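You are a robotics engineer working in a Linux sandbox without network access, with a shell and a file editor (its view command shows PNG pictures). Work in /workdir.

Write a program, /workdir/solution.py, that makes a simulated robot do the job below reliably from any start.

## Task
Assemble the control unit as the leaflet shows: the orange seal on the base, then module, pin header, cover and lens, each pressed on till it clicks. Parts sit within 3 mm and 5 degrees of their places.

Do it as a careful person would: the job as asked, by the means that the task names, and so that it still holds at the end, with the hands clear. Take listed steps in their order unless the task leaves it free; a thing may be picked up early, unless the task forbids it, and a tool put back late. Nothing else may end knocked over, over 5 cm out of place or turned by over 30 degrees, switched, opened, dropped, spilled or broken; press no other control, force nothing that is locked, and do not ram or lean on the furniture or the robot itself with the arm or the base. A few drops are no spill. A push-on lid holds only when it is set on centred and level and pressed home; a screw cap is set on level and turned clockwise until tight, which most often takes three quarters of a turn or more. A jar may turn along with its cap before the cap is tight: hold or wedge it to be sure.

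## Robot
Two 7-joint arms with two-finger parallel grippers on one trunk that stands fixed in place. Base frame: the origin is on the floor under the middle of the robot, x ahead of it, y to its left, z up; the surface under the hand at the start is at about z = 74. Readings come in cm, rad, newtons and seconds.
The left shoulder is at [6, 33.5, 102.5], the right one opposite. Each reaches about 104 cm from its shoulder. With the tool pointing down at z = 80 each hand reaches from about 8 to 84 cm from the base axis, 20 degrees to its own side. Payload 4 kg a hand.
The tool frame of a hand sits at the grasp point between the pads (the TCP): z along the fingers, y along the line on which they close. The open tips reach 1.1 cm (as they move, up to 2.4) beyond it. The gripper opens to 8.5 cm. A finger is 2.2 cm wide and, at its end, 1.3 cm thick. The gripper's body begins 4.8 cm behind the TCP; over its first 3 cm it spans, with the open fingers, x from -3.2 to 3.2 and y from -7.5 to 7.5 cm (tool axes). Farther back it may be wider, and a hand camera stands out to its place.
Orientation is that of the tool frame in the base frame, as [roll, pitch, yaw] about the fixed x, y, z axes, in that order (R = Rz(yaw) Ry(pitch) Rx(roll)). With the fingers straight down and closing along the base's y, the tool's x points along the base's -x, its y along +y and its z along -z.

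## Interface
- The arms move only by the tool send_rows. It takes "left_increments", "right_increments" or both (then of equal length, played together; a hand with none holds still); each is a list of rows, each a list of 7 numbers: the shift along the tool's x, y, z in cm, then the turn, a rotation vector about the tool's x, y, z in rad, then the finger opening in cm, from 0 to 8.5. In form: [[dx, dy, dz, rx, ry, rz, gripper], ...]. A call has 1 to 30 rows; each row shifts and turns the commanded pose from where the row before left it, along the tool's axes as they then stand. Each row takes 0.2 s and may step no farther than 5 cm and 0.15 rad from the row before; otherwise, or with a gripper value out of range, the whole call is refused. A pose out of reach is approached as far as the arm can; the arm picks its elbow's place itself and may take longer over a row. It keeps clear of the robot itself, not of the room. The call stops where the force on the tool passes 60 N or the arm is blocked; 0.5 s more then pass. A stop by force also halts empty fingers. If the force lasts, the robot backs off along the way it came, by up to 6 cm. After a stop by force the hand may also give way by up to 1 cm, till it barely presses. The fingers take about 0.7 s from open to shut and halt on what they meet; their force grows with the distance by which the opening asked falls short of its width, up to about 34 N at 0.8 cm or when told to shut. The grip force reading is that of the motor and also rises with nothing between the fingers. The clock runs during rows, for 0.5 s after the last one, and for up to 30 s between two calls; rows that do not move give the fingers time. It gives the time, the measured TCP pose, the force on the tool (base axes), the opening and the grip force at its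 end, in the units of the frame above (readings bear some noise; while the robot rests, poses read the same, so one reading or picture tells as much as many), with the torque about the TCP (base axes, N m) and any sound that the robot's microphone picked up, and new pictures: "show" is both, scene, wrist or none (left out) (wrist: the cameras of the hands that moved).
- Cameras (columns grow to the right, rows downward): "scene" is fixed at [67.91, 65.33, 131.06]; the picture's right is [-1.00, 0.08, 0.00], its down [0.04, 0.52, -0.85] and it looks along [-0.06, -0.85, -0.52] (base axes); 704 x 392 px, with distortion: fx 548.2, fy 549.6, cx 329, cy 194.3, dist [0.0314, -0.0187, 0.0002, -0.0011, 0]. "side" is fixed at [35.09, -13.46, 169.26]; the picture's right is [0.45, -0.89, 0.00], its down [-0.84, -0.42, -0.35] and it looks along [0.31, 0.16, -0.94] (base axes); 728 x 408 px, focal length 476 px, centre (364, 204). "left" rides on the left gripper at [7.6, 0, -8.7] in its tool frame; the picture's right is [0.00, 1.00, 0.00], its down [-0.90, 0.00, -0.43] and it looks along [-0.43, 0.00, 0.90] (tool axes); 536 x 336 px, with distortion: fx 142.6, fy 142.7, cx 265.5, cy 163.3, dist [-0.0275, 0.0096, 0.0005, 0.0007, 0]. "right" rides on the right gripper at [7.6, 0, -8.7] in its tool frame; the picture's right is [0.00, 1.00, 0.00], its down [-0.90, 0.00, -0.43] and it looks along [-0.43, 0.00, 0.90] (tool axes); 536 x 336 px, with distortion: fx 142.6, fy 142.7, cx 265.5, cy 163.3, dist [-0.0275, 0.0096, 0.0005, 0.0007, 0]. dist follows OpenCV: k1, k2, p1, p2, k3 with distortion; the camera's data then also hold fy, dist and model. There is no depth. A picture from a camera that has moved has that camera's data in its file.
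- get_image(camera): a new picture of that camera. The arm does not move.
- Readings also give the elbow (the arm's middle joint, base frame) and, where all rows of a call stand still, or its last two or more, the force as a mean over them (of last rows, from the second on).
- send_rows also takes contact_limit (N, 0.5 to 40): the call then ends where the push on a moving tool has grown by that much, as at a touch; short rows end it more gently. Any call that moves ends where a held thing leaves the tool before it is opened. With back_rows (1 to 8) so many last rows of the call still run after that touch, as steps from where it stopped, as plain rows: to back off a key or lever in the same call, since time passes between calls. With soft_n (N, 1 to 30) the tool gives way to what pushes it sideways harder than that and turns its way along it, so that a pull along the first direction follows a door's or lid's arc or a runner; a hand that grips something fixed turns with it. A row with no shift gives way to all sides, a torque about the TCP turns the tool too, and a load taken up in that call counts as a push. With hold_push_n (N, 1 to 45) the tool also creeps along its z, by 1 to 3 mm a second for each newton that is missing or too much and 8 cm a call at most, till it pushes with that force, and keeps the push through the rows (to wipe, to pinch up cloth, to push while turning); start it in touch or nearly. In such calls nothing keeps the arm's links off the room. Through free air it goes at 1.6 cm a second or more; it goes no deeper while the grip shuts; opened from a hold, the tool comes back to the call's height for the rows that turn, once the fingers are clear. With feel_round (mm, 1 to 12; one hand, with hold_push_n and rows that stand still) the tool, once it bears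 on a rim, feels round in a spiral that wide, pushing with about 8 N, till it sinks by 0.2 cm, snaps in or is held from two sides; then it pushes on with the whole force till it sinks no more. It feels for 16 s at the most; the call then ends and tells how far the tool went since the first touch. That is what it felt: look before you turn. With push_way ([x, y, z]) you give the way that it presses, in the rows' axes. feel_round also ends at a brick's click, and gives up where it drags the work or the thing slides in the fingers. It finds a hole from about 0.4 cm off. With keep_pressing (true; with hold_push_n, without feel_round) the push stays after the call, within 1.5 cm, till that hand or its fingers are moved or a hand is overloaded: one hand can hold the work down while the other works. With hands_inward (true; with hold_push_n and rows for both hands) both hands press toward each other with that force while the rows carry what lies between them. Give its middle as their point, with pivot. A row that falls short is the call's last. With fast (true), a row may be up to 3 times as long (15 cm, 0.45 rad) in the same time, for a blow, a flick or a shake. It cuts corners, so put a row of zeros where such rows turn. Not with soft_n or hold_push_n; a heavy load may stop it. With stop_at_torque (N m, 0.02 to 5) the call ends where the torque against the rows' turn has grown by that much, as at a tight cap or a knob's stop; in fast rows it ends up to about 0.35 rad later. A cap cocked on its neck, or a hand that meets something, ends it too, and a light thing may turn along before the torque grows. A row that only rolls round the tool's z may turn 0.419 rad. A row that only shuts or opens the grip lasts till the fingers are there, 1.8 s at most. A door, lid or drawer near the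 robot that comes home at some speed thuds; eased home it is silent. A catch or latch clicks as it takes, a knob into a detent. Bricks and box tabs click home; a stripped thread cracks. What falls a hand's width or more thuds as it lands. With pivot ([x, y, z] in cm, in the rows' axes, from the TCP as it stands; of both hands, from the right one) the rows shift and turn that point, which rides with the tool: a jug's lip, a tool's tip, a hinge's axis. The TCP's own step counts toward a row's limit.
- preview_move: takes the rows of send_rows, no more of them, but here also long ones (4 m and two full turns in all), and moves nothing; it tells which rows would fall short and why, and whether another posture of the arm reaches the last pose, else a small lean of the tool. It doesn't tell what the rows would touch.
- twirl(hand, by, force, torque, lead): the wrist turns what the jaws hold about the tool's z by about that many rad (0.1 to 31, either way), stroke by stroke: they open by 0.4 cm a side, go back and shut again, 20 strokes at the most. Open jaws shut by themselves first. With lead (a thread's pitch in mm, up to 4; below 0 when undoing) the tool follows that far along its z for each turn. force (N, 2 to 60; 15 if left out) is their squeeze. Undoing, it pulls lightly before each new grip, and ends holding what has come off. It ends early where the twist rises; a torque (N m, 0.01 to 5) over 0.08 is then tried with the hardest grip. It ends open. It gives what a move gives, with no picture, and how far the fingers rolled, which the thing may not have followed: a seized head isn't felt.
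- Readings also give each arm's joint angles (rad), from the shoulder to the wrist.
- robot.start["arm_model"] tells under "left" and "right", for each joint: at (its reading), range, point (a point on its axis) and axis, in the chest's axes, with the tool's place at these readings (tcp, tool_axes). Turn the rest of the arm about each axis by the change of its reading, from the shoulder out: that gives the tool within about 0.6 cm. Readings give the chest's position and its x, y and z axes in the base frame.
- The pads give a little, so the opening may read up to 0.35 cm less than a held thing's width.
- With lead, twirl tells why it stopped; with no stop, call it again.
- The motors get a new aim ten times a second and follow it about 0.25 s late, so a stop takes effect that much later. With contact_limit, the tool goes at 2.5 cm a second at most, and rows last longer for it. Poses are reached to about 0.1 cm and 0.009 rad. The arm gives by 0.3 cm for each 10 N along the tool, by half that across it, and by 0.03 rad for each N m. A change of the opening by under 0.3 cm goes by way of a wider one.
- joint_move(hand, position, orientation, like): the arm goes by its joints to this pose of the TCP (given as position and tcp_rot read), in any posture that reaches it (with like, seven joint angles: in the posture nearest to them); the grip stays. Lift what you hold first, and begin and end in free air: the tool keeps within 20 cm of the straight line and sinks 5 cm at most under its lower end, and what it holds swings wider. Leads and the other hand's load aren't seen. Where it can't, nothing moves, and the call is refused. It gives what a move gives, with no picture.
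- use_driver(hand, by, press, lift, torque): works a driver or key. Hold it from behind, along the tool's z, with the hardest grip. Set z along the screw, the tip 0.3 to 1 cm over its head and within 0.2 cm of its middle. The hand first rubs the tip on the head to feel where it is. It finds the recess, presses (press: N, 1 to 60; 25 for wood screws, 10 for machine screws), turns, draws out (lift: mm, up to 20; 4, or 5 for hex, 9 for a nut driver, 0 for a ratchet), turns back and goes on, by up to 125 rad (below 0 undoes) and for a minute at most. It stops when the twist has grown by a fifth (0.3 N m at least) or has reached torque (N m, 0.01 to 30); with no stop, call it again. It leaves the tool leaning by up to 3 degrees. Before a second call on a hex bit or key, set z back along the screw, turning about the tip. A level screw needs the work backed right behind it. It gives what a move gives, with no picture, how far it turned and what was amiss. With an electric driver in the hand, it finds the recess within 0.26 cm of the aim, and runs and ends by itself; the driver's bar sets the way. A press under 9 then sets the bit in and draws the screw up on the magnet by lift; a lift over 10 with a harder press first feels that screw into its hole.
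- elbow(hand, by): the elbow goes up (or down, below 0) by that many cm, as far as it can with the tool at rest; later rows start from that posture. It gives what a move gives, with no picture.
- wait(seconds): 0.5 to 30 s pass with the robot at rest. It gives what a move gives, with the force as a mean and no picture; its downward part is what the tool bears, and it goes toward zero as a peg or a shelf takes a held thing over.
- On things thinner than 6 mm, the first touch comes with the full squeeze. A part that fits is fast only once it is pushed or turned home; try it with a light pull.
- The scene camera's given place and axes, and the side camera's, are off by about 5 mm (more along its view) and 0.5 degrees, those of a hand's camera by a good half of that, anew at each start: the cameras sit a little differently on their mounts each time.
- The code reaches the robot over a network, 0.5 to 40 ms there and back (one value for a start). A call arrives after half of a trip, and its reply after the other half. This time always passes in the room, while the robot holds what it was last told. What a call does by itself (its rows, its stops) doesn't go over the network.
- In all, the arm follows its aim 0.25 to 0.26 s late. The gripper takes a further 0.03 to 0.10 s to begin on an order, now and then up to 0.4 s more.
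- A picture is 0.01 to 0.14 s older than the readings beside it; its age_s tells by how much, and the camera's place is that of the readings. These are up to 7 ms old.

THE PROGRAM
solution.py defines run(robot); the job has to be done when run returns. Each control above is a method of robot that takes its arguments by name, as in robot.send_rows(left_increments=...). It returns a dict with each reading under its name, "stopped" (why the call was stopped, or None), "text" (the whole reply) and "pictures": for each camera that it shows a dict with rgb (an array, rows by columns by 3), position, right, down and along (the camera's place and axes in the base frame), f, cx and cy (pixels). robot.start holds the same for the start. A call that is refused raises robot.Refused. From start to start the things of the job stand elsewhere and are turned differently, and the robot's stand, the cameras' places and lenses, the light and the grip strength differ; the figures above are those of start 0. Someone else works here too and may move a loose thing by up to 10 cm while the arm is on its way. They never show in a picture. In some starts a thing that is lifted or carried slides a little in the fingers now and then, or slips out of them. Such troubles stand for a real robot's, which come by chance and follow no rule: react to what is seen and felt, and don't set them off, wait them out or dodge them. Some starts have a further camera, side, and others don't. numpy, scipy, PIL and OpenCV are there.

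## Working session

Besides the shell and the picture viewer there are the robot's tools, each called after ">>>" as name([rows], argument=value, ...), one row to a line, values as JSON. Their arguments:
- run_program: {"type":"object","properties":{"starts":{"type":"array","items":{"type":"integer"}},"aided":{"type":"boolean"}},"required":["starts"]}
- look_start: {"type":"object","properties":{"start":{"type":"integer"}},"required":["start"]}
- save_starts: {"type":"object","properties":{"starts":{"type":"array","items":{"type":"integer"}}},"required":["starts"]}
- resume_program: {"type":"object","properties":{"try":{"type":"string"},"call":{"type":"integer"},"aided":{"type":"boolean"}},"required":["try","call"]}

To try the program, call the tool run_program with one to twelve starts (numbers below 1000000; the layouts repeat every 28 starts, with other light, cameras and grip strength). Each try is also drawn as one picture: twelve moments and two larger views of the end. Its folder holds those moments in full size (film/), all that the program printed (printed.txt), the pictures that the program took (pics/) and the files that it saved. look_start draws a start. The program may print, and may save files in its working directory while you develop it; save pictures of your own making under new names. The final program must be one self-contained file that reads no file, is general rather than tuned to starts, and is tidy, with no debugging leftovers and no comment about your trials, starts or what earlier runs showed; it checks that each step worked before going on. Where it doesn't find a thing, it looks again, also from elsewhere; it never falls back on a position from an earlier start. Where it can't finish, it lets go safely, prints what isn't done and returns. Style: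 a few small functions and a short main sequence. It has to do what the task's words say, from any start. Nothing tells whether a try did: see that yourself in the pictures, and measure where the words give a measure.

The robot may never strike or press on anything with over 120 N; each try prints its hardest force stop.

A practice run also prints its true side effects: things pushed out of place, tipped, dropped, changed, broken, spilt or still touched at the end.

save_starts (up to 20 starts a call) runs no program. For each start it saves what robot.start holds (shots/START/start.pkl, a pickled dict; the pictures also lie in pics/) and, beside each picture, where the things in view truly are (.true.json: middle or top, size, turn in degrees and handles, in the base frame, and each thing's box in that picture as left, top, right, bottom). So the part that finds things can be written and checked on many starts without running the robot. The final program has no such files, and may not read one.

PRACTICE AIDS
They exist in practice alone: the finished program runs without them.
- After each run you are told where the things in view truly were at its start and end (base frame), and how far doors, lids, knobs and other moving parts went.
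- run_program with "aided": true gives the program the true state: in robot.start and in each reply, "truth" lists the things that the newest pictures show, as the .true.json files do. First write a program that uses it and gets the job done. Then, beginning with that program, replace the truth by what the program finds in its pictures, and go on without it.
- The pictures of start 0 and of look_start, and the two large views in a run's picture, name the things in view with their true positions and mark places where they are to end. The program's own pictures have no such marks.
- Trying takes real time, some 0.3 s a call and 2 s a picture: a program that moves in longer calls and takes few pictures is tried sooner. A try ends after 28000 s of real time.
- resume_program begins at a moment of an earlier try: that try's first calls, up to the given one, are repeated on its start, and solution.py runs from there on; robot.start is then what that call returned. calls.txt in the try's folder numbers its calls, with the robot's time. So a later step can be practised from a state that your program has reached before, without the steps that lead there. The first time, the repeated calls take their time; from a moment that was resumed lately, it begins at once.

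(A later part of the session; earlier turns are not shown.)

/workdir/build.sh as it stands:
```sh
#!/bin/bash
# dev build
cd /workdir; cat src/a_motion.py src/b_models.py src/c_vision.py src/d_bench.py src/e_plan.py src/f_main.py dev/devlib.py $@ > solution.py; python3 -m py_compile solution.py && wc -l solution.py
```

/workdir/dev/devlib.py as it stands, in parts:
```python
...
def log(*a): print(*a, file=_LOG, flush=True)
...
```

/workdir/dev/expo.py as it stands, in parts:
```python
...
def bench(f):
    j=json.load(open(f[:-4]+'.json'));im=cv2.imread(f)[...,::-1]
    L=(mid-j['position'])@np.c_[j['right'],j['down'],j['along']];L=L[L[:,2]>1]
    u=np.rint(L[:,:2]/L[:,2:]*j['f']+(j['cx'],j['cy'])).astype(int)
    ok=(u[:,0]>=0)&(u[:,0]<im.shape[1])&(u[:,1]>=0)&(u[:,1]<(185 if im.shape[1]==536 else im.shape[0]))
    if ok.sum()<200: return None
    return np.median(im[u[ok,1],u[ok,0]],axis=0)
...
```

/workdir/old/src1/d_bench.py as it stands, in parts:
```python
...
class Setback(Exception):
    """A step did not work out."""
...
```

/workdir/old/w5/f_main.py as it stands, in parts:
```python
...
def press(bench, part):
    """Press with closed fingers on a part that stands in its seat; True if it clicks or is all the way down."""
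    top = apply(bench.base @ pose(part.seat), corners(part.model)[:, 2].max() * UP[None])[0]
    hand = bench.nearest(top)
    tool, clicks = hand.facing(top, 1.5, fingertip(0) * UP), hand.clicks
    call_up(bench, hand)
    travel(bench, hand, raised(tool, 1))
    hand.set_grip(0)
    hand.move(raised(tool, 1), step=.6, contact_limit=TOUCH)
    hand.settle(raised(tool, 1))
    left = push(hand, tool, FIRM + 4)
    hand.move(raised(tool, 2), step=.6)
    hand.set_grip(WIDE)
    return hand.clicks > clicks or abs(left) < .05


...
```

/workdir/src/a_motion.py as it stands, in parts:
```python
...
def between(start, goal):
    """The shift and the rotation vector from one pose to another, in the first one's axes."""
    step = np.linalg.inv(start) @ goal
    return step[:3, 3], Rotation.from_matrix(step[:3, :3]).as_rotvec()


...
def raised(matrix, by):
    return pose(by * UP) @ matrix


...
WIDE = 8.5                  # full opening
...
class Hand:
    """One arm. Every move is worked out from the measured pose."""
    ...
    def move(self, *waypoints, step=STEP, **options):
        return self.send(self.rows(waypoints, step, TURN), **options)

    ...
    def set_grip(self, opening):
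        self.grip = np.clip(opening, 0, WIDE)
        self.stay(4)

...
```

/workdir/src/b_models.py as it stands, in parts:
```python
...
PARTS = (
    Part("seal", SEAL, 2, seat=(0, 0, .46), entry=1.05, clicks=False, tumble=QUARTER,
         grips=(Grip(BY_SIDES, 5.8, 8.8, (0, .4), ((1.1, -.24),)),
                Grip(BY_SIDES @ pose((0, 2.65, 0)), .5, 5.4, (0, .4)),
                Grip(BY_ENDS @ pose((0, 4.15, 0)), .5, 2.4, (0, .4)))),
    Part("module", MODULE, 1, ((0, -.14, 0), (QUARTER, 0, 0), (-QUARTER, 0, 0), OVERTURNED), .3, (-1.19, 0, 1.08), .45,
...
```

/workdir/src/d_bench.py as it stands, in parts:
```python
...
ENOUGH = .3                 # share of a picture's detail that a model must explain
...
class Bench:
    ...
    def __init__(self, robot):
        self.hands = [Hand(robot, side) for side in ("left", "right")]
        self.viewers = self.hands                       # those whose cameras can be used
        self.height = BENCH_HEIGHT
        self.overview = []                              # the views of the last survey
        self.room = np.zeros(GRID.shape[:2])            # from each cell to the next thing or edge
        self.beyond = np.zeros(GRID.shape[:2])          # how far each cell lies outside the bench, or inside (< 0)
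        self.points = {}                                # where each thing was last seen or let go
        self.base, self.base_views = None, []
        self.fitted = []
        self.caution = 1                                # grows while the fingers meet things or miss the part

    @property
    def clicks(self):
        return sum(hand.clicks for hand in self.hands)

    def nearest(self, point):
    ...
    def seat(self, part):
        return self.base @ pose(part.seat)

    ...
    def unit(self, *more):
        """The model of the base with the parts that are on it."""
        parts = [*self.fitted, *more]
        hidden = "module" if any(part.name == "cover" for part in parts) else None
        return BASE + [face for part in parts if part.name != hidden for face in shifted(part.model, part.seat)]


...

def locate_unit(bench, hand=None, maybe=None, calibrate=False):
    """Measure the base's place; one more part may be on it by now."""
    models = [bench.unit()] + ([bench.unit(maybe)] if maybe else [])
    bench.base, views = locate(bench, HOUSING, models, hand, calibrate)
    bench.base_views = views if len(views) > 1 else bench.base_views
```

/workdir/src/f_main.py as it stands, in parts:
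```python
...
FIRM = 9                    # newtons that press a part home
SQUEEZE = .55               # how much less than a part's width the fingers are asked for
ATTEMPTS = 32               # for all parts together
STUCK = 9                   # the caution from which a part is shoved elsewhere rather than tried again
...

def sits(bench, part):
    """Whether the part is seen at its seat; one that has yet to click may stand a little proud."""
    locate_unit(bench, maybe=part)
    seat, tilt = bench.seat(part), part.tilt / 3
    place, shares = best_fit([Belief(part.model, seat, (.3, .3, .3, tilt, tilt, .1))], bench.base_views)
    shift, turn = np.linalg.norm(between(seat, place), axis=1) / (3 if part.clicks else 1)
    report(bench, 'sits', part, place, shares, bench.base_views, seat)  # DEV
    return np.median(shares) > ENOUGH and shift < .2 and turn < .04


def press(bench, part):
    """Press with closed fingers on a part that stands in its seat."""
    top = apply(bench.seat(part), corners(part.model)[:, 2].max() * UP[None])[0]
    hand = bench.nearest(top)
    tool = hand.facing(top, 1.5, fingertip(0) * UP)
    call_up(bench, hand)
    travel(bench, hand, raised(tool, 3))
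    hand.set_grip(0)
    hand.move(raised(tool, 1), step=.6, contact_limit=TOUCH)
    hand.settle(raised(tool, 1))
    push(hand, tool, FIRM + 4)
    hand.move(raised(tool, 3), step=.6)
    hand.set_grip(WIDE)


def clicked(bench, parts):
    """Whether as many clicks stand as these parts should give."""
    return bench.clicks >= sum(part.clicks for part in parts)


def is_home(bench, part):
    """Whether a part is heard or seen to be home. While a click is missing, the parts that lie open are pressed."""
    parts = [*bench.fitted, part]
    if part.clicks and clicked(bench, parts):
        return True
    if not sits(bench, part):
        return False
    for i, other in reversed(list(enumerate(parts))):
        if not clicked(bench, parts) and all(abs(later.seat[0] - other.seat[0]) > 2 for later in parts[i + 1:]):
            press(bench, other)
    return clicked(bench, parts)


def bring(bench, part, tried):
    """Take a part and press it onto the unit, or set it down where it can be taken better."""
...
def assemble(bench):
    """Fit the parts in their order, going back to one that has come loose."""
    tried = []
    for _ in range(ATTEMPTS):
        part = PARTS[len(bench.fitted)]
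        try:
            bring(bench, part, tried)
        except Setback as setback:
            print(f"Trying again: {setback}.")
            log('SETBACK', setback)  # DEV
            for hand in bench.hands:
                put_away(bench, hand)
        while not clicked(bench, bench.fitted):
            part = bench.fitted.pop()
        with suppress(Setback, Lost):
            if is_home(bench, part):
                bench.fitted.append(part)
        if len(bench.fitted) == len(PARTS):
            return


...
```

View /tmp/s8.png

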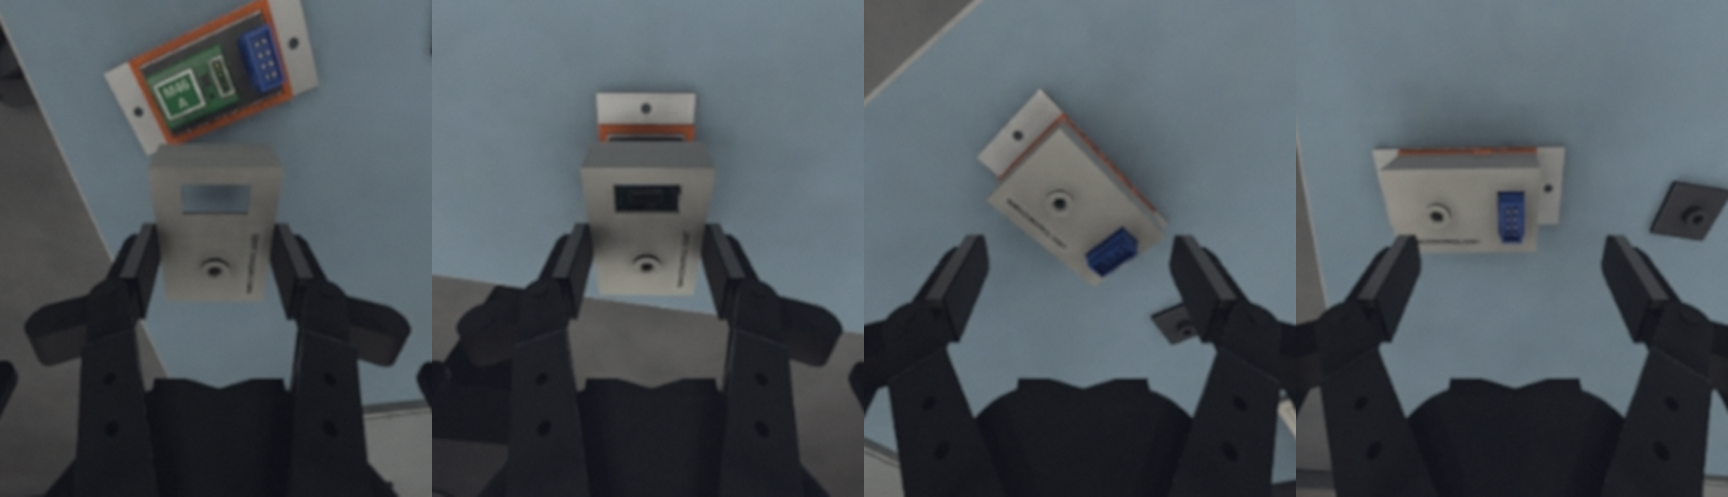

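```bash
cd /workdir && sed -n '/^def sits/,$p' src/f_main.py | grep -n DEV; python3 - <<'E'
def sub(p,a,b):
    t=open(p).read(); assert t.count(a)==1,(p,a); open(p,'w').write(t.replace(a,b))
d='src/d_bench.py'; f='src/f_main.py'
sub(d,'''        self.fitted = []
''','''        self.fitted = []
        self.begun = 0                                  # how many parts have had their turn
        self.unheard = 0                                # clicks that are missing though the parts sit flush
''')
sub(d,'''        return sum(hand.clicks for hand in self.hands)
''','''        return sum(hand.clicks for hand in self.hands) + self.unheard

    @property
    def pending(self):
        """The parts that have had their turn but are not known to be home."""
        return PARTS[len(self.fitted):self.begun]
''')
sub(d,'''def locate_unit(bench, hand=None, maybe=None, calibrate=False):
    """Measure the base's place; one more part may be on it by now."""
    models = [bench.unit()] + ([bench.unit(maybe)] if maybe else [])
''','''def locate_unit(bench, hand=None, maybe=(), calibrate=False):
    """Measure the base's place; some more parts may be on it by now."""
    models = [bench.unit(*maybe[:count]) for count in range(len(maybe) + 1)]
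''')
sub(f,'''ATTEMPTS = 32 ''','''FLUSH = .22                 # how far from its seat a part that is home may seem to be
ATTEMPTS = 32 ''')
sub(f,'''def sits(bench, part):
    """Whether the part is seen at its seat; one that has yet to click may stand a little proud."""
    locate_unit(bench, maybe=part)
''','''def misfit(bench, part):
    """How far the part is seen to be from its seat; a turn counts by what it makes over 5 cm."""
    locate_unit(bench, maybe=bench.pending)
''')
sub(f,'''    shift, turn = np.linalg.norm(between(seat, place), axis=1) / (3 if part.clicks else 1)
''','''    shift, turn = np.linalg.norm(between(seat, place), axis=1)
''')
sub(f,'''    return np.median(shares) > ENOUGH and shift < .2 and turn < .04
''','''    return max(shift, 5 * turn) if np.median(shares) > ENOUGH else np.inf
''')
sub(f,'''    """Press with closed fingers on a part that stands in its seat."""''','''    """Press with closed fingers on a part that stands in its seat. Gives how far it is felt to be from home."""''')
sub(f,'''    push(hand, tool, FIRM + 4)
    hand.move(raised(tool, 3), step=.6)
    hand.set_grip(WIDE)
''','''    left = push(hand, tool, FIRM + 4)
    hand.move(raised(tool, 3), step=.6)
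    hand.set_grip(WIDE)
    return abs(left)
''')
sub(f,'''    if not sits(bench, part):
        return False
''','''    gaps = [misfit(bench, part)]
    if gaps[0] > (PROUD if part.clicks else FLUSH):
        return False
''')
sub(f,'''            press(bench, other)
    return clicked(bench, parts)
''','''            gaps.append(press(bench, other))
    log('  gaps', part.name, np.array(gaps), bench.clicks)  # DEV
    if not clicked(bench, parts) and max(gaps) < FLUSH:
        print(f"No click was heard, but the {part.name} looks and feels flush.")
        bench.unheard += 1
    return clicked(bench, parts)


def take_stock(bench):
    """Go back to a part that has come loose, and then on over all that are home."""
    while not clicked(bench, bench.fitted):
        bench.fitted.pop()
    with suppress(Setback, Lost):
        while bench.pending and is_home(bench, bench.pending[0]):
            bench.fitted.append(bench.pending[0])
''')
sub(f,'''FLUSH = .22                 # how far from its seat a part that is home may seem to be
''','''FLUSH = .2                  # how far from its seat a part that is home may seem to be
PROUD = .6                  # the same for one that stands in it but has yet to click
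''')
sub(f,'''    """Fit the parts in their order, going back to one that has come loose."""
''','''    """Fit the parts in their order."""
''')
sub(f,'''        part = PARTS[len(bench.fitted)]
        try:
            bring(bench, part, tried)
''','''        bench.begun = max(bench.begun, len(bench.fitted) + 1)
        try:
            bring(bench, bench.pending[0], tried)
''')
sub(f,'''        while not clicked(bench, bench.fitted):
            part = bench.fitted.pop()
        with suppress(Setback, Lost):
            if is_home(bench, part):
                bench.fitted.append(part)
''','''        take_stock(bench)
''')
E
sed -n '/^def misfit/,$p' src/f_main.py
cat > dev/x13.py <<'E'

# scenario: header loose with the cover dropped on its seat (odd starts); one snap unheard (even starts)
import os
_START = int(os.getcwd().split('start')[-1]); _DONE = set(); ATTEMPTS = 11
_push, _read, _SNAPS = push, Hand.read, [0]
def push(hand, goal, force):
    name = hand.task and hand.task.direct and hand.task.part.name
    if _START % 2 and name in ('header', 'cover') and name not in _DONE:
        _DONE.add(name); hand.move(raised(goal, .35), step=.1, contact_limit=2); log('SCENARIO loose', name)
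        if name == 'header':
            hand.clicks += 1; return 0
        hand.clicks -= 1; hand.set_grip(hand.opening + 1.2); raise Setback('staged')
    return _push(hand, goal, force)
def read(self, reply):
    _read(self, reply)
    if _START % 2 == 0 and 'snap' in reply['text']:
        _SNAPS[0] += 1
        if _SNAPS[0] == _START // 2 % 4 + 1:
            self.clicks -= 1; log('SCENARIO unheard', _SNAPS[0])
Hand.read = read
E
./build.sh dev/x13.py
```

```text
7:    report(bench, 'sits', part, place, shares, bench.base_views, seat)  # DEV
66:            log('SETBACK', setback)  # DEV
80:    start(bench, robot)  # DEV
def misfit(bench, part):
    """How far the part is seen to be from its seat; a turn counts by what it makes over 5 cm."""
    locate_unit(bench, maybe=bench.pending)
    seat, tilt = bench.seat(part), part.tilt / 3
    place, shares = best_fit([Belief(part.model, seat, (.3, .3, .3, tilt, tilt, .1))], bench.base_views)
    shift, turn = np.linalg.norm(between(seat, place), axis=1)
    report(bench, 'sits', part, place, shares, bench.base_views, seat)  # DEV
    return max(shift, 5 * turn) if np.median(shares) > ENOUGH else np.inf


def press(bench, part):
    """Press with closed fingers on a part that stands in its seat. Gives how far it is felt to be from home."""
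    top = apply(bench.seat(part), corners(part.model)[:, 2].max() * UP[None])[0]
    hand = bench.nearest(top)
    tool = hand.facing(top, 1.5, fingertip(0) * UP)
    call_up(bench, hand)
    travel(bench, hand, raised(tool, 3))
    hand.set_grip(0)
    hand.move(raised(tool, 1), step=.6, contact_limit=TOUCH)
    hand.settle(raised(tool, 1))
    left = push(hand, tool, FIRM + 4)
    hand.move(raised(tool, 3), step=.6)
    hand.set_grip(WIDE)
    return abs(left)


def clicked(bench, parts):
    """Whether as many clicks stand as these parts should give."""
    return bench.clicks >= sum(part.clicks for part in parts)


def is_home(bench, part):
    """Whether a part is heard or seen to be home. While a click is missing, the parts that lie open are pressed."""
    parts = [*bench.fitted, part]
    if part.clicks and clicked(bench, parts):
        return True
    gaps = [misfit(bench, part)]
    if gaps[0] > (PROUD if part.clicks else FLUSH):
        return False
    for i, other in reversed(list(enumerate(parts))):
        if not clicked(bench, parts) and all(abs(later.seat[0] - other.seat[0]) > 2 for later in parts[i + 1:]):
            gaps.append(press(bench, other))
    log('  gaps', part.name, np.array(gaps), bench.clicks)  # DEV
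    if not clicked(bench, parts) and max(gaps) < FLUSH:
        print(f"No click was heard, but the {part.name} looks and feels flush.")
        bench.unheard += 1
    return clicked(bench, parts)


def take_stock(bench):
    """Go back to a part that has come loose, and then on over all that are home."""
    while not clicked(bench, bench.fitted):
        bench.fitted.pop()
    with suppress(Setback, Lost):
        while bench.pending and is_home(bench, bench.pending[0]):
            bench.fitted.append(bench.pending[0])


def bring(bench, part, tried):
    """Take a part and press it onto the unit, or set it down where it can be taken better."""
    place, views = locate(bench, part, [part.model])
    plan = bench.caution < STUCK and choose(bench, part, place, views, [plan for plan in tried if plan.part is part])
    if not plan:
        shove(bench, part, place, views)
        raise Setback(f"the {part.name} could not be taken as it lay")
    tried.append(plan)
    take(bench, plan, views)
    (insert if plan.direct else set_down)(bench, plan.hand)
    let_go(bench, plan.hand)


def assemble(bench):
    """Fit the parts in their order."""
    tried = []
    for _ in range(ATTEMPTS):
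        bench.begun = max(bench.begun, len(bench.fitted) + 1)
        try:
            bring(bench, bench.pending[0], tried)
        except Setback as setback:
            print(f"Trying again: {setback}.")
            log('SETBACK', setback)  # DEV
            for hand in bench.hands:
                put_away(bench, hand)
        take_stock(bench)
        if len(bench.fitted) == len(PARTS):
            return


def run(robot):
    bench = Bench(robot)
    start(bench, robot)  # DEV
    try:
        try_cameras(bench)
        for hand in bench.hands:
            travel(bench, hand, hand.home)
        survey(bench)
        feel_height(bench)
        for hand in bench.viewers:
            locate_unit(bench, hand, calibrate=True)
        assemble(bench)
    except (Setback, Lost, robot.Refused) as trouble:
        print(f"Stopping: {trouble}.")
    for hand in bench.hands:
        put_away(bench, hand)
        with suppress(Setback):
            travel(bench, hand, hand.home)
    missing = [part.name for part in PARTS[len(bench.fitted):]]
    print(f"Not fitted: {', '.join(missing)}." if missing else "The control unit is assembled.")
1436 solution.py
```

```bash
cd /workdir && ls && ls src dev old && wc -l solution.py && cat dev/x13.py && cat build.sh
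```

```text
__pycache__
build.sh
dev
final.py
lg.sh
mont.py
old
pics
runs
shots
solution.py
src
start0
tab.py
dev:
b_models_param.py
bias.py
brief.py
c1.py
cls.py
crop.py
data.py
devlib.py
dims.py
e1.py
e2.py
e3.py
e4.py
ed.py
expo.py
fitvar.py
g.sh
gate.py
h.sh
hyp.py
hypall.py
inhand.py
lens2.py
lens3.py
lens4.py
lensfit.py
lensshow.py
lensup.py
lev.py
lib0.py
lr.py
meas.py
pic.py
r6007.py
remeasure.py
scan.py
sealstat.py
short.py
slips.py
vis.py
x1.py
x10.py
x11.py
x12.py
x13.py
x2.py
x3.py
x4.py
x5.py
x6.py
x7.py
x8.py
x9.py
x_bright.py
x_wash.py

old:
d_plan.py
src1
tidy1.py
tidy2.py
tidy3.py
w4
w5
w6
w7
w8
w9

src:
a_motion.py
b_models.py
c_vision.py
d_bench.py
e_plan.py
f_main.py
1436 solution.py

# scenario: header loose with the cover dropped on its seat (odd starts); one snap unheard (even starts)
import os
_START = int(os.getcwd().split('start')[-1]); _DONE = set(); ATTEMPTS = 11
_push, _read, _SNAPS = push, Hand.read, [0]
def push(hand, goal, force):
    name = hand.task and hand.task.direct and hand.task.part.name
    if _START % 2 and name in ('header', 'cover') and name not in _DONE:
        _DONE.add(name); hand.move(raised(goal, .35), step=.1, contact_limit=2); log('SCENARIO loose', name)
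        if name == 'header':
            hand.clicks += 1; return 0
        hand.clicks -= 1; hand.set_grip(hand.opening + 1.2); raise Setback('staged')
    return _push(hand, goal, force)
def read(self, reply):
    _read(self, reply)
    if _START % 2 == 0 and 'snap' in reply['text']:
        _SNAPS[0] += 1
        if _SNAPS[0] == _START // 2 % 4 + 1:
            self.clicks -= 1; log('SCENARIO unheard', _SNAPS[0])
Hand.read = read
#!/bin/bash
# dev build
cd /workdir; cat src/a_motion.py src/b_models.py src/c_vision.py src/d_bench.py src/e_plan.py src/f_main.py dev/devlib.py $@ > solution.py; python3 -m py_compile solution.py && wc -l solution.py
```

```bash
cd /workdir && cat src/a_motion.py src/d_bench.py
```

```text
"""Assemble the control unit: seal, module, pin header, cover and lens onto the base.

Each part is found by fitting a model of it to pictures from the hands' cameras, taken with the grasp that best suits
both where it lies and its seat, and pressed on till it clicks. A part that slips or will not go home is looked for
and taken anew.

Lengths are in cm, angles in rad, and poses are 4 x 4 matrices in the robot's base frame.
"""
import itertools
from contextlib import suppress
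from dataclasses import dataclass

import cv2
import numpy as np
from scipy import ndimage
from scipy.spatial.transform import Rotation

# ---------------------------------------------------------------- geometry

UP = np.array([0., 0., 1.])
FINGERS_DOWN = np.diag([1., -1., -1., 1.])


def pose(shift=(0, 0, 0), turn=(0, 0, 0)):
    """A pose from a shift and a rotation vector."""
    matrix = np.eye(4)
    matrix[:3, :3] = Rotation.from_rotvec(turn).as_matrix()
    matrix[:3, 3] = shift
    return matrix


def apply(matrix, points):
    """Points carried by a pose, or by each of several."""
    return points @ np.swapaxes(matrix[..., :3, :3], -1, -2) + matrix[..., None, :3, 3]


def between(start, goal):
    """The shift and the rotation vector from one pose to another, in the first one's axes."""
    step = np.linalg.inv(start) @ goal
    return step[:3, 3], Rotation.from_matrix(step[:3, :3]).as_rotvec()


def distance(start, goal):
    return np.linalg.norm(goal[:3, 3] - start[:3, 3])


def excess(value, limit):
    return np.maximum(value - limit, 0)


def raised(matrix, by):
    return pose(by * UP) @ matrix


def tool_pose(point, heading, lean=(0, 0, 0)):
    """Fingers down with the camera toward the heading, then leant by a rotation vector."""
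    return pose(point, lean) @ pose(turn=heading * UP) @ FINGERS_DOWN


def heading_of(tool):
    return np.arctan2(tool[..., 1, 0] + tool[..., 0, 1], tool[..., 0, 0] - tool[..., 1, 1])


def lean_of(tool):
    upright = tool_pose((0, 0, 0), heading_of(tool))
    return Rotation.from_matrix(tool[:3, :3] @ upright[:3, :3].T).as_rotvec()


# ---------------------------------------------------------------- the hands

WIDE = 8.5                  # full opening
REACH = 72.8                # from the shoulder to the wrist's centre, with a margin
FOLDED = 35.0               # the same where the elbow gets near its stop
WRIST = 31.0                # from the wrist's centre to the TCP
MID_ROLL = 0.5              # middle of the last joint's useful range
POSTURE = [-.5, .4, 0, 1.75, 0, 1, 2.4]     # about the joint angles at home
STEP, TURN = 4.5, .12       # the most that a row shifts and turns
TOUCH = 4                   # newtons that end a careful move


def fingertip(opening):
    """How far the fingertips reach beyond the TCP."""
    return np.interp(opening, [0, 1, 3, 4, 5.5, 6.5, 7.5, 8.5], [2.39, 2.44, 2.36, 2.25, 2.0, 1.77, 1.46, 1.1])


def hand_outline(closed, opened):
    """Points on the hand, in the tool frame, as its fingers go from one opening to another."""
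    body = ((3.2, 7.5, -4.8), (-3.2, 7.5, -4.8), (3.2, 3.5, -4.8), (-3.2, 3.5, -4.8), (10.7, 2.5, -8),
            (10.7, 2.5, -12), (7, 2.5, -8), (-6.2, 2.5, -9), (9.5, 4.5, -15), (-4.5, 4.5, -30))
    finger = ((closed, .35, 0), (closed, 1.1, 0),
              (opened, .7, 0), (opened, 1.6, 0), (opened, 1.8, 1.7), (opened, 3.3, 3.5))
    points = [(x, side * y, z) for x, y, z in body for side in (-1, 1)]
    for x, side in itertools.product(np.linspace(-1.1, 1.1, 5), (-1, 1)):
        points += [(x, side * (opening / 2 + out), fingertip(opening) - back) for opening, out, back in finger]
    return np.array(points)


class Setback(Exception):
    """A step did not work out."""


class Lost(Exception):
    """A thing is nowhere to be seen, or out of reach."""


class Hand:
    """One arm. Every move is worked out from the measured pose."""

    def __init__(self, robot, side):
        self.robot, self.side = robot, side
        self.sign = 1 if side == "left" else -1
        self.shoulder = np.array([6, 33.5 * self.sign, 102.5])
        self.home = tool_pose((42, 55 * self.sign, 93), -2.0 * self.sign)
        self.mount = np.eye(4)          # correction of the camera's given pose
        self.balance = 1                # correction of its colours
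        self.grip = WIDE                # the opening asked for
        self.task = None                # the plan for the part that it holds
        self.clicks = 0                 # those heard, less the pops of parts that came loose again
        self.read(robot.start)

    def read(self, reply):
        self.reply = reply
        self.tool = pose(reply[f"{self.side}_position"])
        self.tool[:3, :3] = Rotation.from_euler("xyz", reply[f"{self.side}_tcp_rot"]).as_matrix()
        self.opening = reply[f"{self.side}_opening"]
        self.force = np.array(reply[f"{self.side}_ft_force"])
        self.clicks += reply["text"].count("snap") - reply["text"].count("pop")
        _, shoulder, *_, wrist, self.last_joint = reply[f"{self.side}_joint angles"]
        self.flipped = shoulder < -.1 or wrist < -.5        # bent the other way than usual, which limits the reach

    @property
    def holding(self):
        return self.task and self.opening > self.grip + .2

    def stretch(self, tool):
        """The vector from the shoulder to the wrist's centre."""
        return tool[..., :3, 3] - WRIST * tool[..., :3, 2] - self.shoulder

    def bearing(self, tool):
        arm = self.stretch(tool)
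        return np.arctan2(arm[..., 1], arm[..., 0])

    def roll(self, tool):
        """About the angle of the last joint, which cannot turn through its stop."""
        near = self.last_joint if tool is self.tool else MID_ROLL
        angle = self.sign * (self.bearing(tool) - heading_of(tool))
        return near + (angle - near + np.pi) % (2 * np.pi) - np.pi

    def path(self, start, goal, step=STEP, turn=TURN):
        """Poses along a straight line, turning the way that the last joint allows."""
        ends = [np.r_[t[:3, 3], self.bearing(t) - self.sign * self.roll(t), lean_of(t)] for t in (start, goal)]
        change = ends[1] - ends[0]
        count = 1 + int(max(np.linalg.norm(change[:3]) / step, np.linalg.norm(change[3:]) / turn))
        return np.array([tool_pose(v[:3], v[3], v[4:]) for v in np.linspace(*ends, count + 1)])

    def rows(self, waypoints, step, turn):
        legs = [self.path(start, goal, step, turn) for start, goal in itertools.pairwise([self.tool, *waypoints])]
        steps = [np.concatenate(between(a, b)) for leg in legs for a, b in itertools.pairwise(leg)]
        return [[*change.tolist(), float(self.grip)] for change in steps]

    def send(self, rows, **options):
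        """Play rows; True if they all ran."""
        for first in range(0, len(rows), 30):
            increments = {f"{self.side}_increments": rows[first:first + 30]}
            self.read(self.robot.send_rows(**increments, show="none", **options))
            note(self)  # DEV
            if "left the tool" in self.reply["text"]:
                self.stay(4)
                return False
            if self.task and not self.holding:
                raise Setback(f"the {self.task.part.name} has slipped out of the fingers")
            if self.reply["stopped"] or "out of reach" in self.reply["text"]:
                return False
        return True

    def move(self, *waypoints, step=STEP, **options):
        return self.send(self.rows(waypoints, step, TURN), **options)

    def settle(self, goal):
        """Take out what the arm's friction leaves of the way to the goal."""
        for _ in range(5):
            shift, turn = between(self.tool, goal)
            if np.abs(shift).max() < .04 and np.abs(turn).max() < .006:
                break
            if not self.move(self.tool @ pose(.8 * shift, .8 * turn), contact_limit=TOUCH):
                break

    def stay(self, count=1):
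        return self.send([[0, 0, 0, 0, 0, 0, float(self.grip)]] * count)

    def set_grip(self, opening):
        self.grip = np.clip(opening, 0, WIDE)
        self.stay(4)

    def unwind(self, height):
        """Rise to a height, turning the last joint off its stop, and go home by the joints into the usual posture."""
        if self.tool[2, 3] < height:
            self.move(raised(self.tool, 4), step=2)
            point = (*(.8 * self.tool + .2 * self.home)[:2, 3], height)
            self.move(tool_pose(point, heading_of(self.tool) + self.sign * self.last_joint / 4), step=2)
        if self.tool[2, 3] > height - 8:
            with suppress(self.robot.Refused):
                self.read(self.robot.joint_move(
                    hand=self.side, position=self.home[:3, 3].tolist(), like=POSTURE,
                    orientation=Rotation.from_matrix(self.home[:3, :3]).as_euler("xyz").tolist()))
                log('  unwound', self.tool[:3, 3], self.reply[self.side + '_joint angles'])  # DEV

    def reaches(self, *waypoints):
        """Whether the arm can pass through all these poses."""
        try:
            reply = self.robot.preview_move(**{f"{self.side}_increments": self.rows(waypoints, 25, .7)})
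        except self.robot.Refused:
            return False
        if "short" in reply["text"]: log('   preview', self.side, reply["text"][:300])  # DEV
        return "short" not in reply["text"]

    def facing(self, point, roll, offset):
        """A pose that has a point at an offset in its frame, leant as far as the reach demands."""
        outward = np.r_[(point - self.shoulder)[:2], 0]
        heading = np.arctan2(outward[1], outward[0]) - self.sign * roll
        axis = np.cross(outward, UP) / np.linalg.norm(outward)
        for lean in np.arange(0, .7, .05):
            tool = tool_pose(point, heading, lean * axis) @ pose(-offset * (1 + .9 * lean * UP))
            if np.linalg.norm(self.stretch(tool)) < REACH - 1:
                break
        return tool

    def strain(self, tools):
        """A cost for poses near the arm's limits, infinite beyond them."""
        arm, roll = self.stretch(tools), self.roll(tools)
        length = np.linalg.norm(arm, axis=-1)
        backward = -np.sum(arm[..., :2] * tools[..., :2, 2], axis=-1) / length
        cost = .25 * (excess(length, REACH - 2.5) + excess(FOLDED + 6, length))
        cost += 3 * excess(np.abs(roll - .4), 2.2) + 10 * excess(backward, .45)
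        return np.where((length > FOLDED) & (length < REACH) & (roll > -2.25) & (roll < 3.3), cost, np.inf)


# ---------------------------------------------------------------- finding things

CLEAR = 5.5                 # height above the bench at which hands and parts travel
SLIDE = .8                  # how far a part may have slid down the fingers
ENOUGH = .3                 # share of a picture's detail that a model must explain
WASHED_OUT = 235            # the bench's brightness in a picture from which light things merge with it
MIDDLE = (58, 0)            # of what both arms reach
SURVEY = ((57, 18, -2.9), (66, 10, 0), (62, 9, 1.4))    # x, y and heading of the left hand; the right one mirrors them
NEARBY = np.mgrid[-3:3.01:.15, -3:3.01:.15, 0:3.6:.5].reshape(3, -1).T      # shifts at which a model is tried
CLOSE = np.mgrid[-.6:.61:.1, -.6:.61:.1, -.6:.61:.2].reshape(3, -1).T


class Bench:
    """The hands, and what they have found out about the bench and the things on it."""

    def __init__(self, robot):
        self.hands = [Hand(robot, side) for side in ("left", "right")]
        self.viewers = self.hands                       # those whose cameras can be used
        self.height = BENCH_HEIGHT
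        self.overview = []                              # the views of the last survey
        self.room = np.zeros(GRID.shape[:2])            # from each cell to the next thing or edge
        self.beyond = np.zeros(GRID.shape[:2])          # how far each cell lies outside the bench, or inside (< 0)
        self.points = {}                                # where each thing was last seen or let go
        self.base, self.base_views = None, []
        self.fitted = []
        self.begun = 0                                  # how many parts have had their turn
        self.unheard = 0                                # clicks that are missing though the parts sit flush
        self.caution = 1                                # grows while the fingers meet things or miss the part

    @property
    def clicks(self):
        return sum(hand.clicks for hand in self.hands) + self.unheard

    @property
    def pending(self):
        """The parts that have had their turn but are not known to be home."""
        return PARTS[len(self.fitted):self.begun]

    def nearest(self, point):
        return self.hands[int(point[1] < 0)]

    def viewer(self, point):
        return self.nearest(point) if self.nearest(point) in self.viewers else self.viewers[0]

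    def seat(self, part):
        return self.base @ pose(part.seat)

    def overhang(self, points):
        """How far each point reaches into the space of the leaflet, which leans back from its foot."""
        depth = self.beyond[cells(points)] * (points[..., 0] > 65)
        return excess(depth, .45 * excess(points[..., 2], self.height))

    def unit(self, *more):
        """The model of the base with the parts that are on it."""
        parts = [*self.fitted, *more]
        hidden = "module" if any(part.name == "cover" for part in parts) else None
        return BASE + [face for part in parts if part.name != hidden for face in shifted(part.model, part.seat)]


def travel(bench, hand, goal):
    """Go to a pose, or as near as keeps the hand and its load above all things and clear of the leaflet."""
    outline = hand_outline(hand.opening, hand.opening)
    if hand.task:
        load = apply(np.linalg.inv(hand.task.hold), corners(hand.task.part.model))
        outline = np.r_[outline, load, load + SLIDE * UP]

    def clearing(tools):
        points = apply(tools, outline)
        lift = excess(bench.height + CLEAR, points[..., 2].min())
        return pose((-bench.overhang(points + lift * UP).max(), 0, lift))

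    goal = clearing(goal) @ goal
    for attempt in range(4):
        if not hand.task and (attempt == 2 or attempt == 0 and hand.flipped):
            hand.unwind(bench.height + 20)
        start = raised(hand.tool, clearing(hand.tool)[2, 3])
        detour = clearing(hand.path(start, goal))
        waypoints = [start, detour @ start, detour @ goal, goal] if np.abs(detour[:3, 3]).max() > .3 else [start, goal]
        if hand.move(*waypoints, step=2.5 if hand.task else STEP) or attempt and distance(hand.tool, goal) < 3:
            return
    raise Setback(f"the {hand.side} hand does not get to {goal[:3, 3].round()}")


def call_up(bench, hand):
    """Park the other hand."""
    for other in bench.hands:
        if other is not hand and distance(other.tool, other.home) > 3:
            travel(bench, other, other.home)


def look(bench, hand, tool):
    call_up(bench, hand)
    travel(bench, hand, tool)
    return hand_view(hand)


def exposure(hand):
    """How bright the bench is in a picture from the hand's camera."""
    hand_view(hand)
    return np.max(COLOURS[BENCH] / hand.balance)


def try_cameras(bench):
    """Leave out a camera whose pictures are washed out; the other hand then looks for both."""
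    levels = [exposure(hand) for hand in bench.hands]
    bench.viewers = [hand for hand, level in zip(bench.hands, levels) if level <= max(WASHED_OUT, min(levels))]
    log('levels', levels, [hand.side for hand in bench.viewers])  # DEV


def survey(bench):
    """Look the whole bench over; a hand that does so alone leans over to the far side as well."""
    bench.overview = [look(bench, hand, tool_pose((x, y * hand.sign, bench.height + 20), heading * hand.sign))
                      for hand in bench.viewers for x, y, heading in SURVEY]
    if len(bench.viewers) == 1:
        hand = bench.viewers[0]
        bench.overview += look_round(bench, hand, np.array([62, -20 * hand.sign, bench.height]), back=15)
    bare = top_view(bench.overview, bench.height).evidence[BENCH] > 0
    outside = beyond_bench(bare)
    bench.room, bench.beyond = distance_to(~bare), distance_to(~outside) - distance_to(outside)


def free_spots(bench, radius):
    """Points on the bench with that much room round them, nearest to the middle first."""
    points = GRID[bench.room > min(radius, bench.room.max() - .5)] + bench.height * UP
    for taken in bench.points.values():
        gaps = np.linalg.norm(points - taken, axis=1)
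        points = points[gaps >= min(radius + 4, gaps.max())]
    return points[np.argsort(np.linalg.norm(points[:, :2] - MIDDLE, axis=1))]


def feel_height(bench):
    """Touch the bench with closed fingers where it is bare."""
    for _ in range(3):
        point = free_spots(bench, 6)[0]
        hand = bench.viewer(point)
        touch = hand.facing(point, 2, fingertip(0) * UP)
        view = look(bench, hand, touch)
        if np.nanmean(view.sample(view.classes == BENCH, GRID[:17, :17] - GRID[8, 8] + point)) > .97:
            break
        survey(bench)
    hand.set_grip(0)
    if hand.move(raised(touch, 1.2), step=1, contact_limit=TOUCH):
        hand.move(raised(touch, -1.2), step=.1, contact_limit=TOUCH)
    height = apply(hand.tool, hand_outline(0, 0))[:, 2].min()
    log('felt', hand.side, point, '%.3f' % height, hand.force, np.degrees(lean_of(hand.tool)))  # DEV
    if abs(height - bench.height) < 1:
        bench.height = height
    travel(bench, hand, hand.tool)
    hand.set_grip(WIDE)


def spot(bench, model, views, wrong):
    """The point on the bench at which views from afar seem to show a model, other than the wrong ones."""
    top = top_view(views, bench.height + .65 * corners(model)[:, 2].max())
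    top.evidence[:, bench.beyond > 0] = -1
    points = GRID[(bench.beyond < 0) & (np.abs(GRID[..., 1]) < 50)]
    for point in wrong:
        points = points[np.linalg.norm(points[:, :2] - point[:2], axis=1) > 2.5]
    places = resting(model, GRID[100, 200] + bench.height * UP, (0, 0, 0))
    return middle_of(model, search(model, [top], places, points - GRID[100, 200])[0])


def lay(bench, part, place):
    """A fitted place made to rest on the bench, where it nearly does."""
    for turn in part.turns:
        up = (place @ np.linalg.inv(pose(turn=turn)))[:3, 2]
        if up[2] > np.cos(.04):
            place = turned(part.model, place, np.cross(up, UP))
    gap = apply(place, corners(part.model))[:, 2].min() - bench.height
    return raised(place, -gap) if gap < .2 else place


def as_usual(part, model, views, point):
    """Beliefs about a part that lies near a point in one of its usual ways."""
    flat = part is HOUSING
    shifts, beliefs = NEARBY[NEARBY[:, 2] == 0] if flat else NEARBY, []
    for turn in part.turns:
        upright = turn == part.turns[0]
        headings = np.radians(np.arange(0, 360 / (part.symmetry if upright else 1), 15))
        places = search(model, views, resting(model, point, turn, headings), shifts)
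        places = places[:3 if upright else 1] + ([turned(model, places[0], np.pi * UP)] if len(headings) > 12 else [])
        tilt = part.tilt if upright else .1
        beliefs += [Belief(model, place, (2, 2, .005 if flat else 1, tilt, tilt, .3)) for place in places]
    return beliefs


def as_fallen(part, views, point):
    """Beliefs about a part that may lean on something in any way."""
    model, places = part.model, []
    for tilt in np.arange(.4, part.tumble, .45):
        count = 1 + int(12 * np.sin(tilt) / part.symmetry)
        for way in np.linspace(0, 2 * np.pi / part.symmetry, count, endpoint=False):
            turn = tilt * np.array([np.cos(way), np.sin(way), 0])
            places += resting(model, point, turn, np.radians(np.arange(0, 360, 24)))
    places = search(model, views, places, NEARBY[NEARBY[:, 2] < 2])[:8]
    for step in (.2, .1, .1):
        nudges = step * np.r_[np.zeros((1, 3)), np.eye(3), -np.eye(3)]
        places = [search(model, views, [turned(model, place, nudge) for nudge in nudges], CLOSE)[0] for place in places]
    return [Belief(model, place, (2, 2, 1, .3, .3, .3)) for place in places]


def measure(bench, part, models, views, point, calibrate):
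    """The place of a part that close views show near a point, and the share of each view that it explains."""
    point = np.r_[point[:2], bench.height]
    beliefs = [belief for model in models for belief in as_usual(part, model, views, point)]
    place, shares = best_fit(beliefs, views, calibrate)
    if part is not HOUSING and np.median(shares) < 2.2 * ENOUGH:
        return best_fit([Belief(part.model, place, beliefs[0].doubt), *as_fallen(part, views, point)], views)
    return place, shares


def look_round(bench, hand, point, attempt=0, back=6.5):
    """Close views of a point from three sides, which change a little with each attempt."""
    rolls = np.array([-1.3, .55, 2.4])[::1 if hand.roll(hand.tool) < MID_ROLL else -1] + .2 * (attempt % 3)
    return [look(bench, hand, hand.facing(point, roll, back * UP)) for roll in rolls]


def glance(bench, hand, point, attempt):
    """A view of a point from a loaded hand, turned so that the load hangs over the bare bench and far from its edge."""
    wanted = hand.roll(hand.task.goal @ hand.task.hold)
    rolls = np.r_[wanted, -1.8:3:.3]
    tools = np.array([hand.facing(point, roll, np.array([7, 0, 9])) for roll in rolls])
    below = cells(tools[:, :3, 3])
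    cost = np.abs(rolls - wanted) + excess(bench.beyond[below], -9) + .3 * excess(4, bench.room[below])
    return [look(bench, hand, tools[np.argsort(cost)[3 * attempt]])]


def locate(bench, part, models, hand=None, calibrate=False):
    """Find a thing and measure its place from close by. Gives the place and the views."""
    holding, wrong = hand and hand.task, []
    point = bench.points.get(part.name)
    if point is None:
        point = spot(bench, models[0], bench.overview, wrong)
    for attempt in range(3 if holding else 9):
        viewer = hand or bench.viewer(point)
        views = (glance if holding else look_round)(bench, viewer, point, attempt)
        if calibrate:
            viewer.mount = np.eye(4)
        place, shares = measure(bench, part, models, views, point, calibrate)
        report(bench, 'locate', part, place, shares, views)  # DEV
        if (shares.min() - .15 if calibrate else np.median(shares)) > ENOUGH:
            bench.points[part.name] = middle_of(part.model, place)
            return lay(bench, part, place), views
        if attempt % 3 == 1 and not holding:
            survey(bench)
        elif attempt:
            wrong = wrong[-1:] + [point]
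        point = spot(bench, models[0], views if attempt == 0 or holding else bench.overview, wrong)
    raise (Setback if holding else Lost)(f"the {part.name} is not to be seen")


def locate_unit(bench, hand=None, maybe=(), calibrate=False):
    """Measure the base's place; some more parts may be on it by now."""
    models = [bench.unit(*maybe[:count]) for count in range(len(maybe) + 1)]
    bench.base, views = locate(bench, HOUSING, models, hand, calibrate)
    bench.base_views = views if len(views) > 1 else bench.base_views
```

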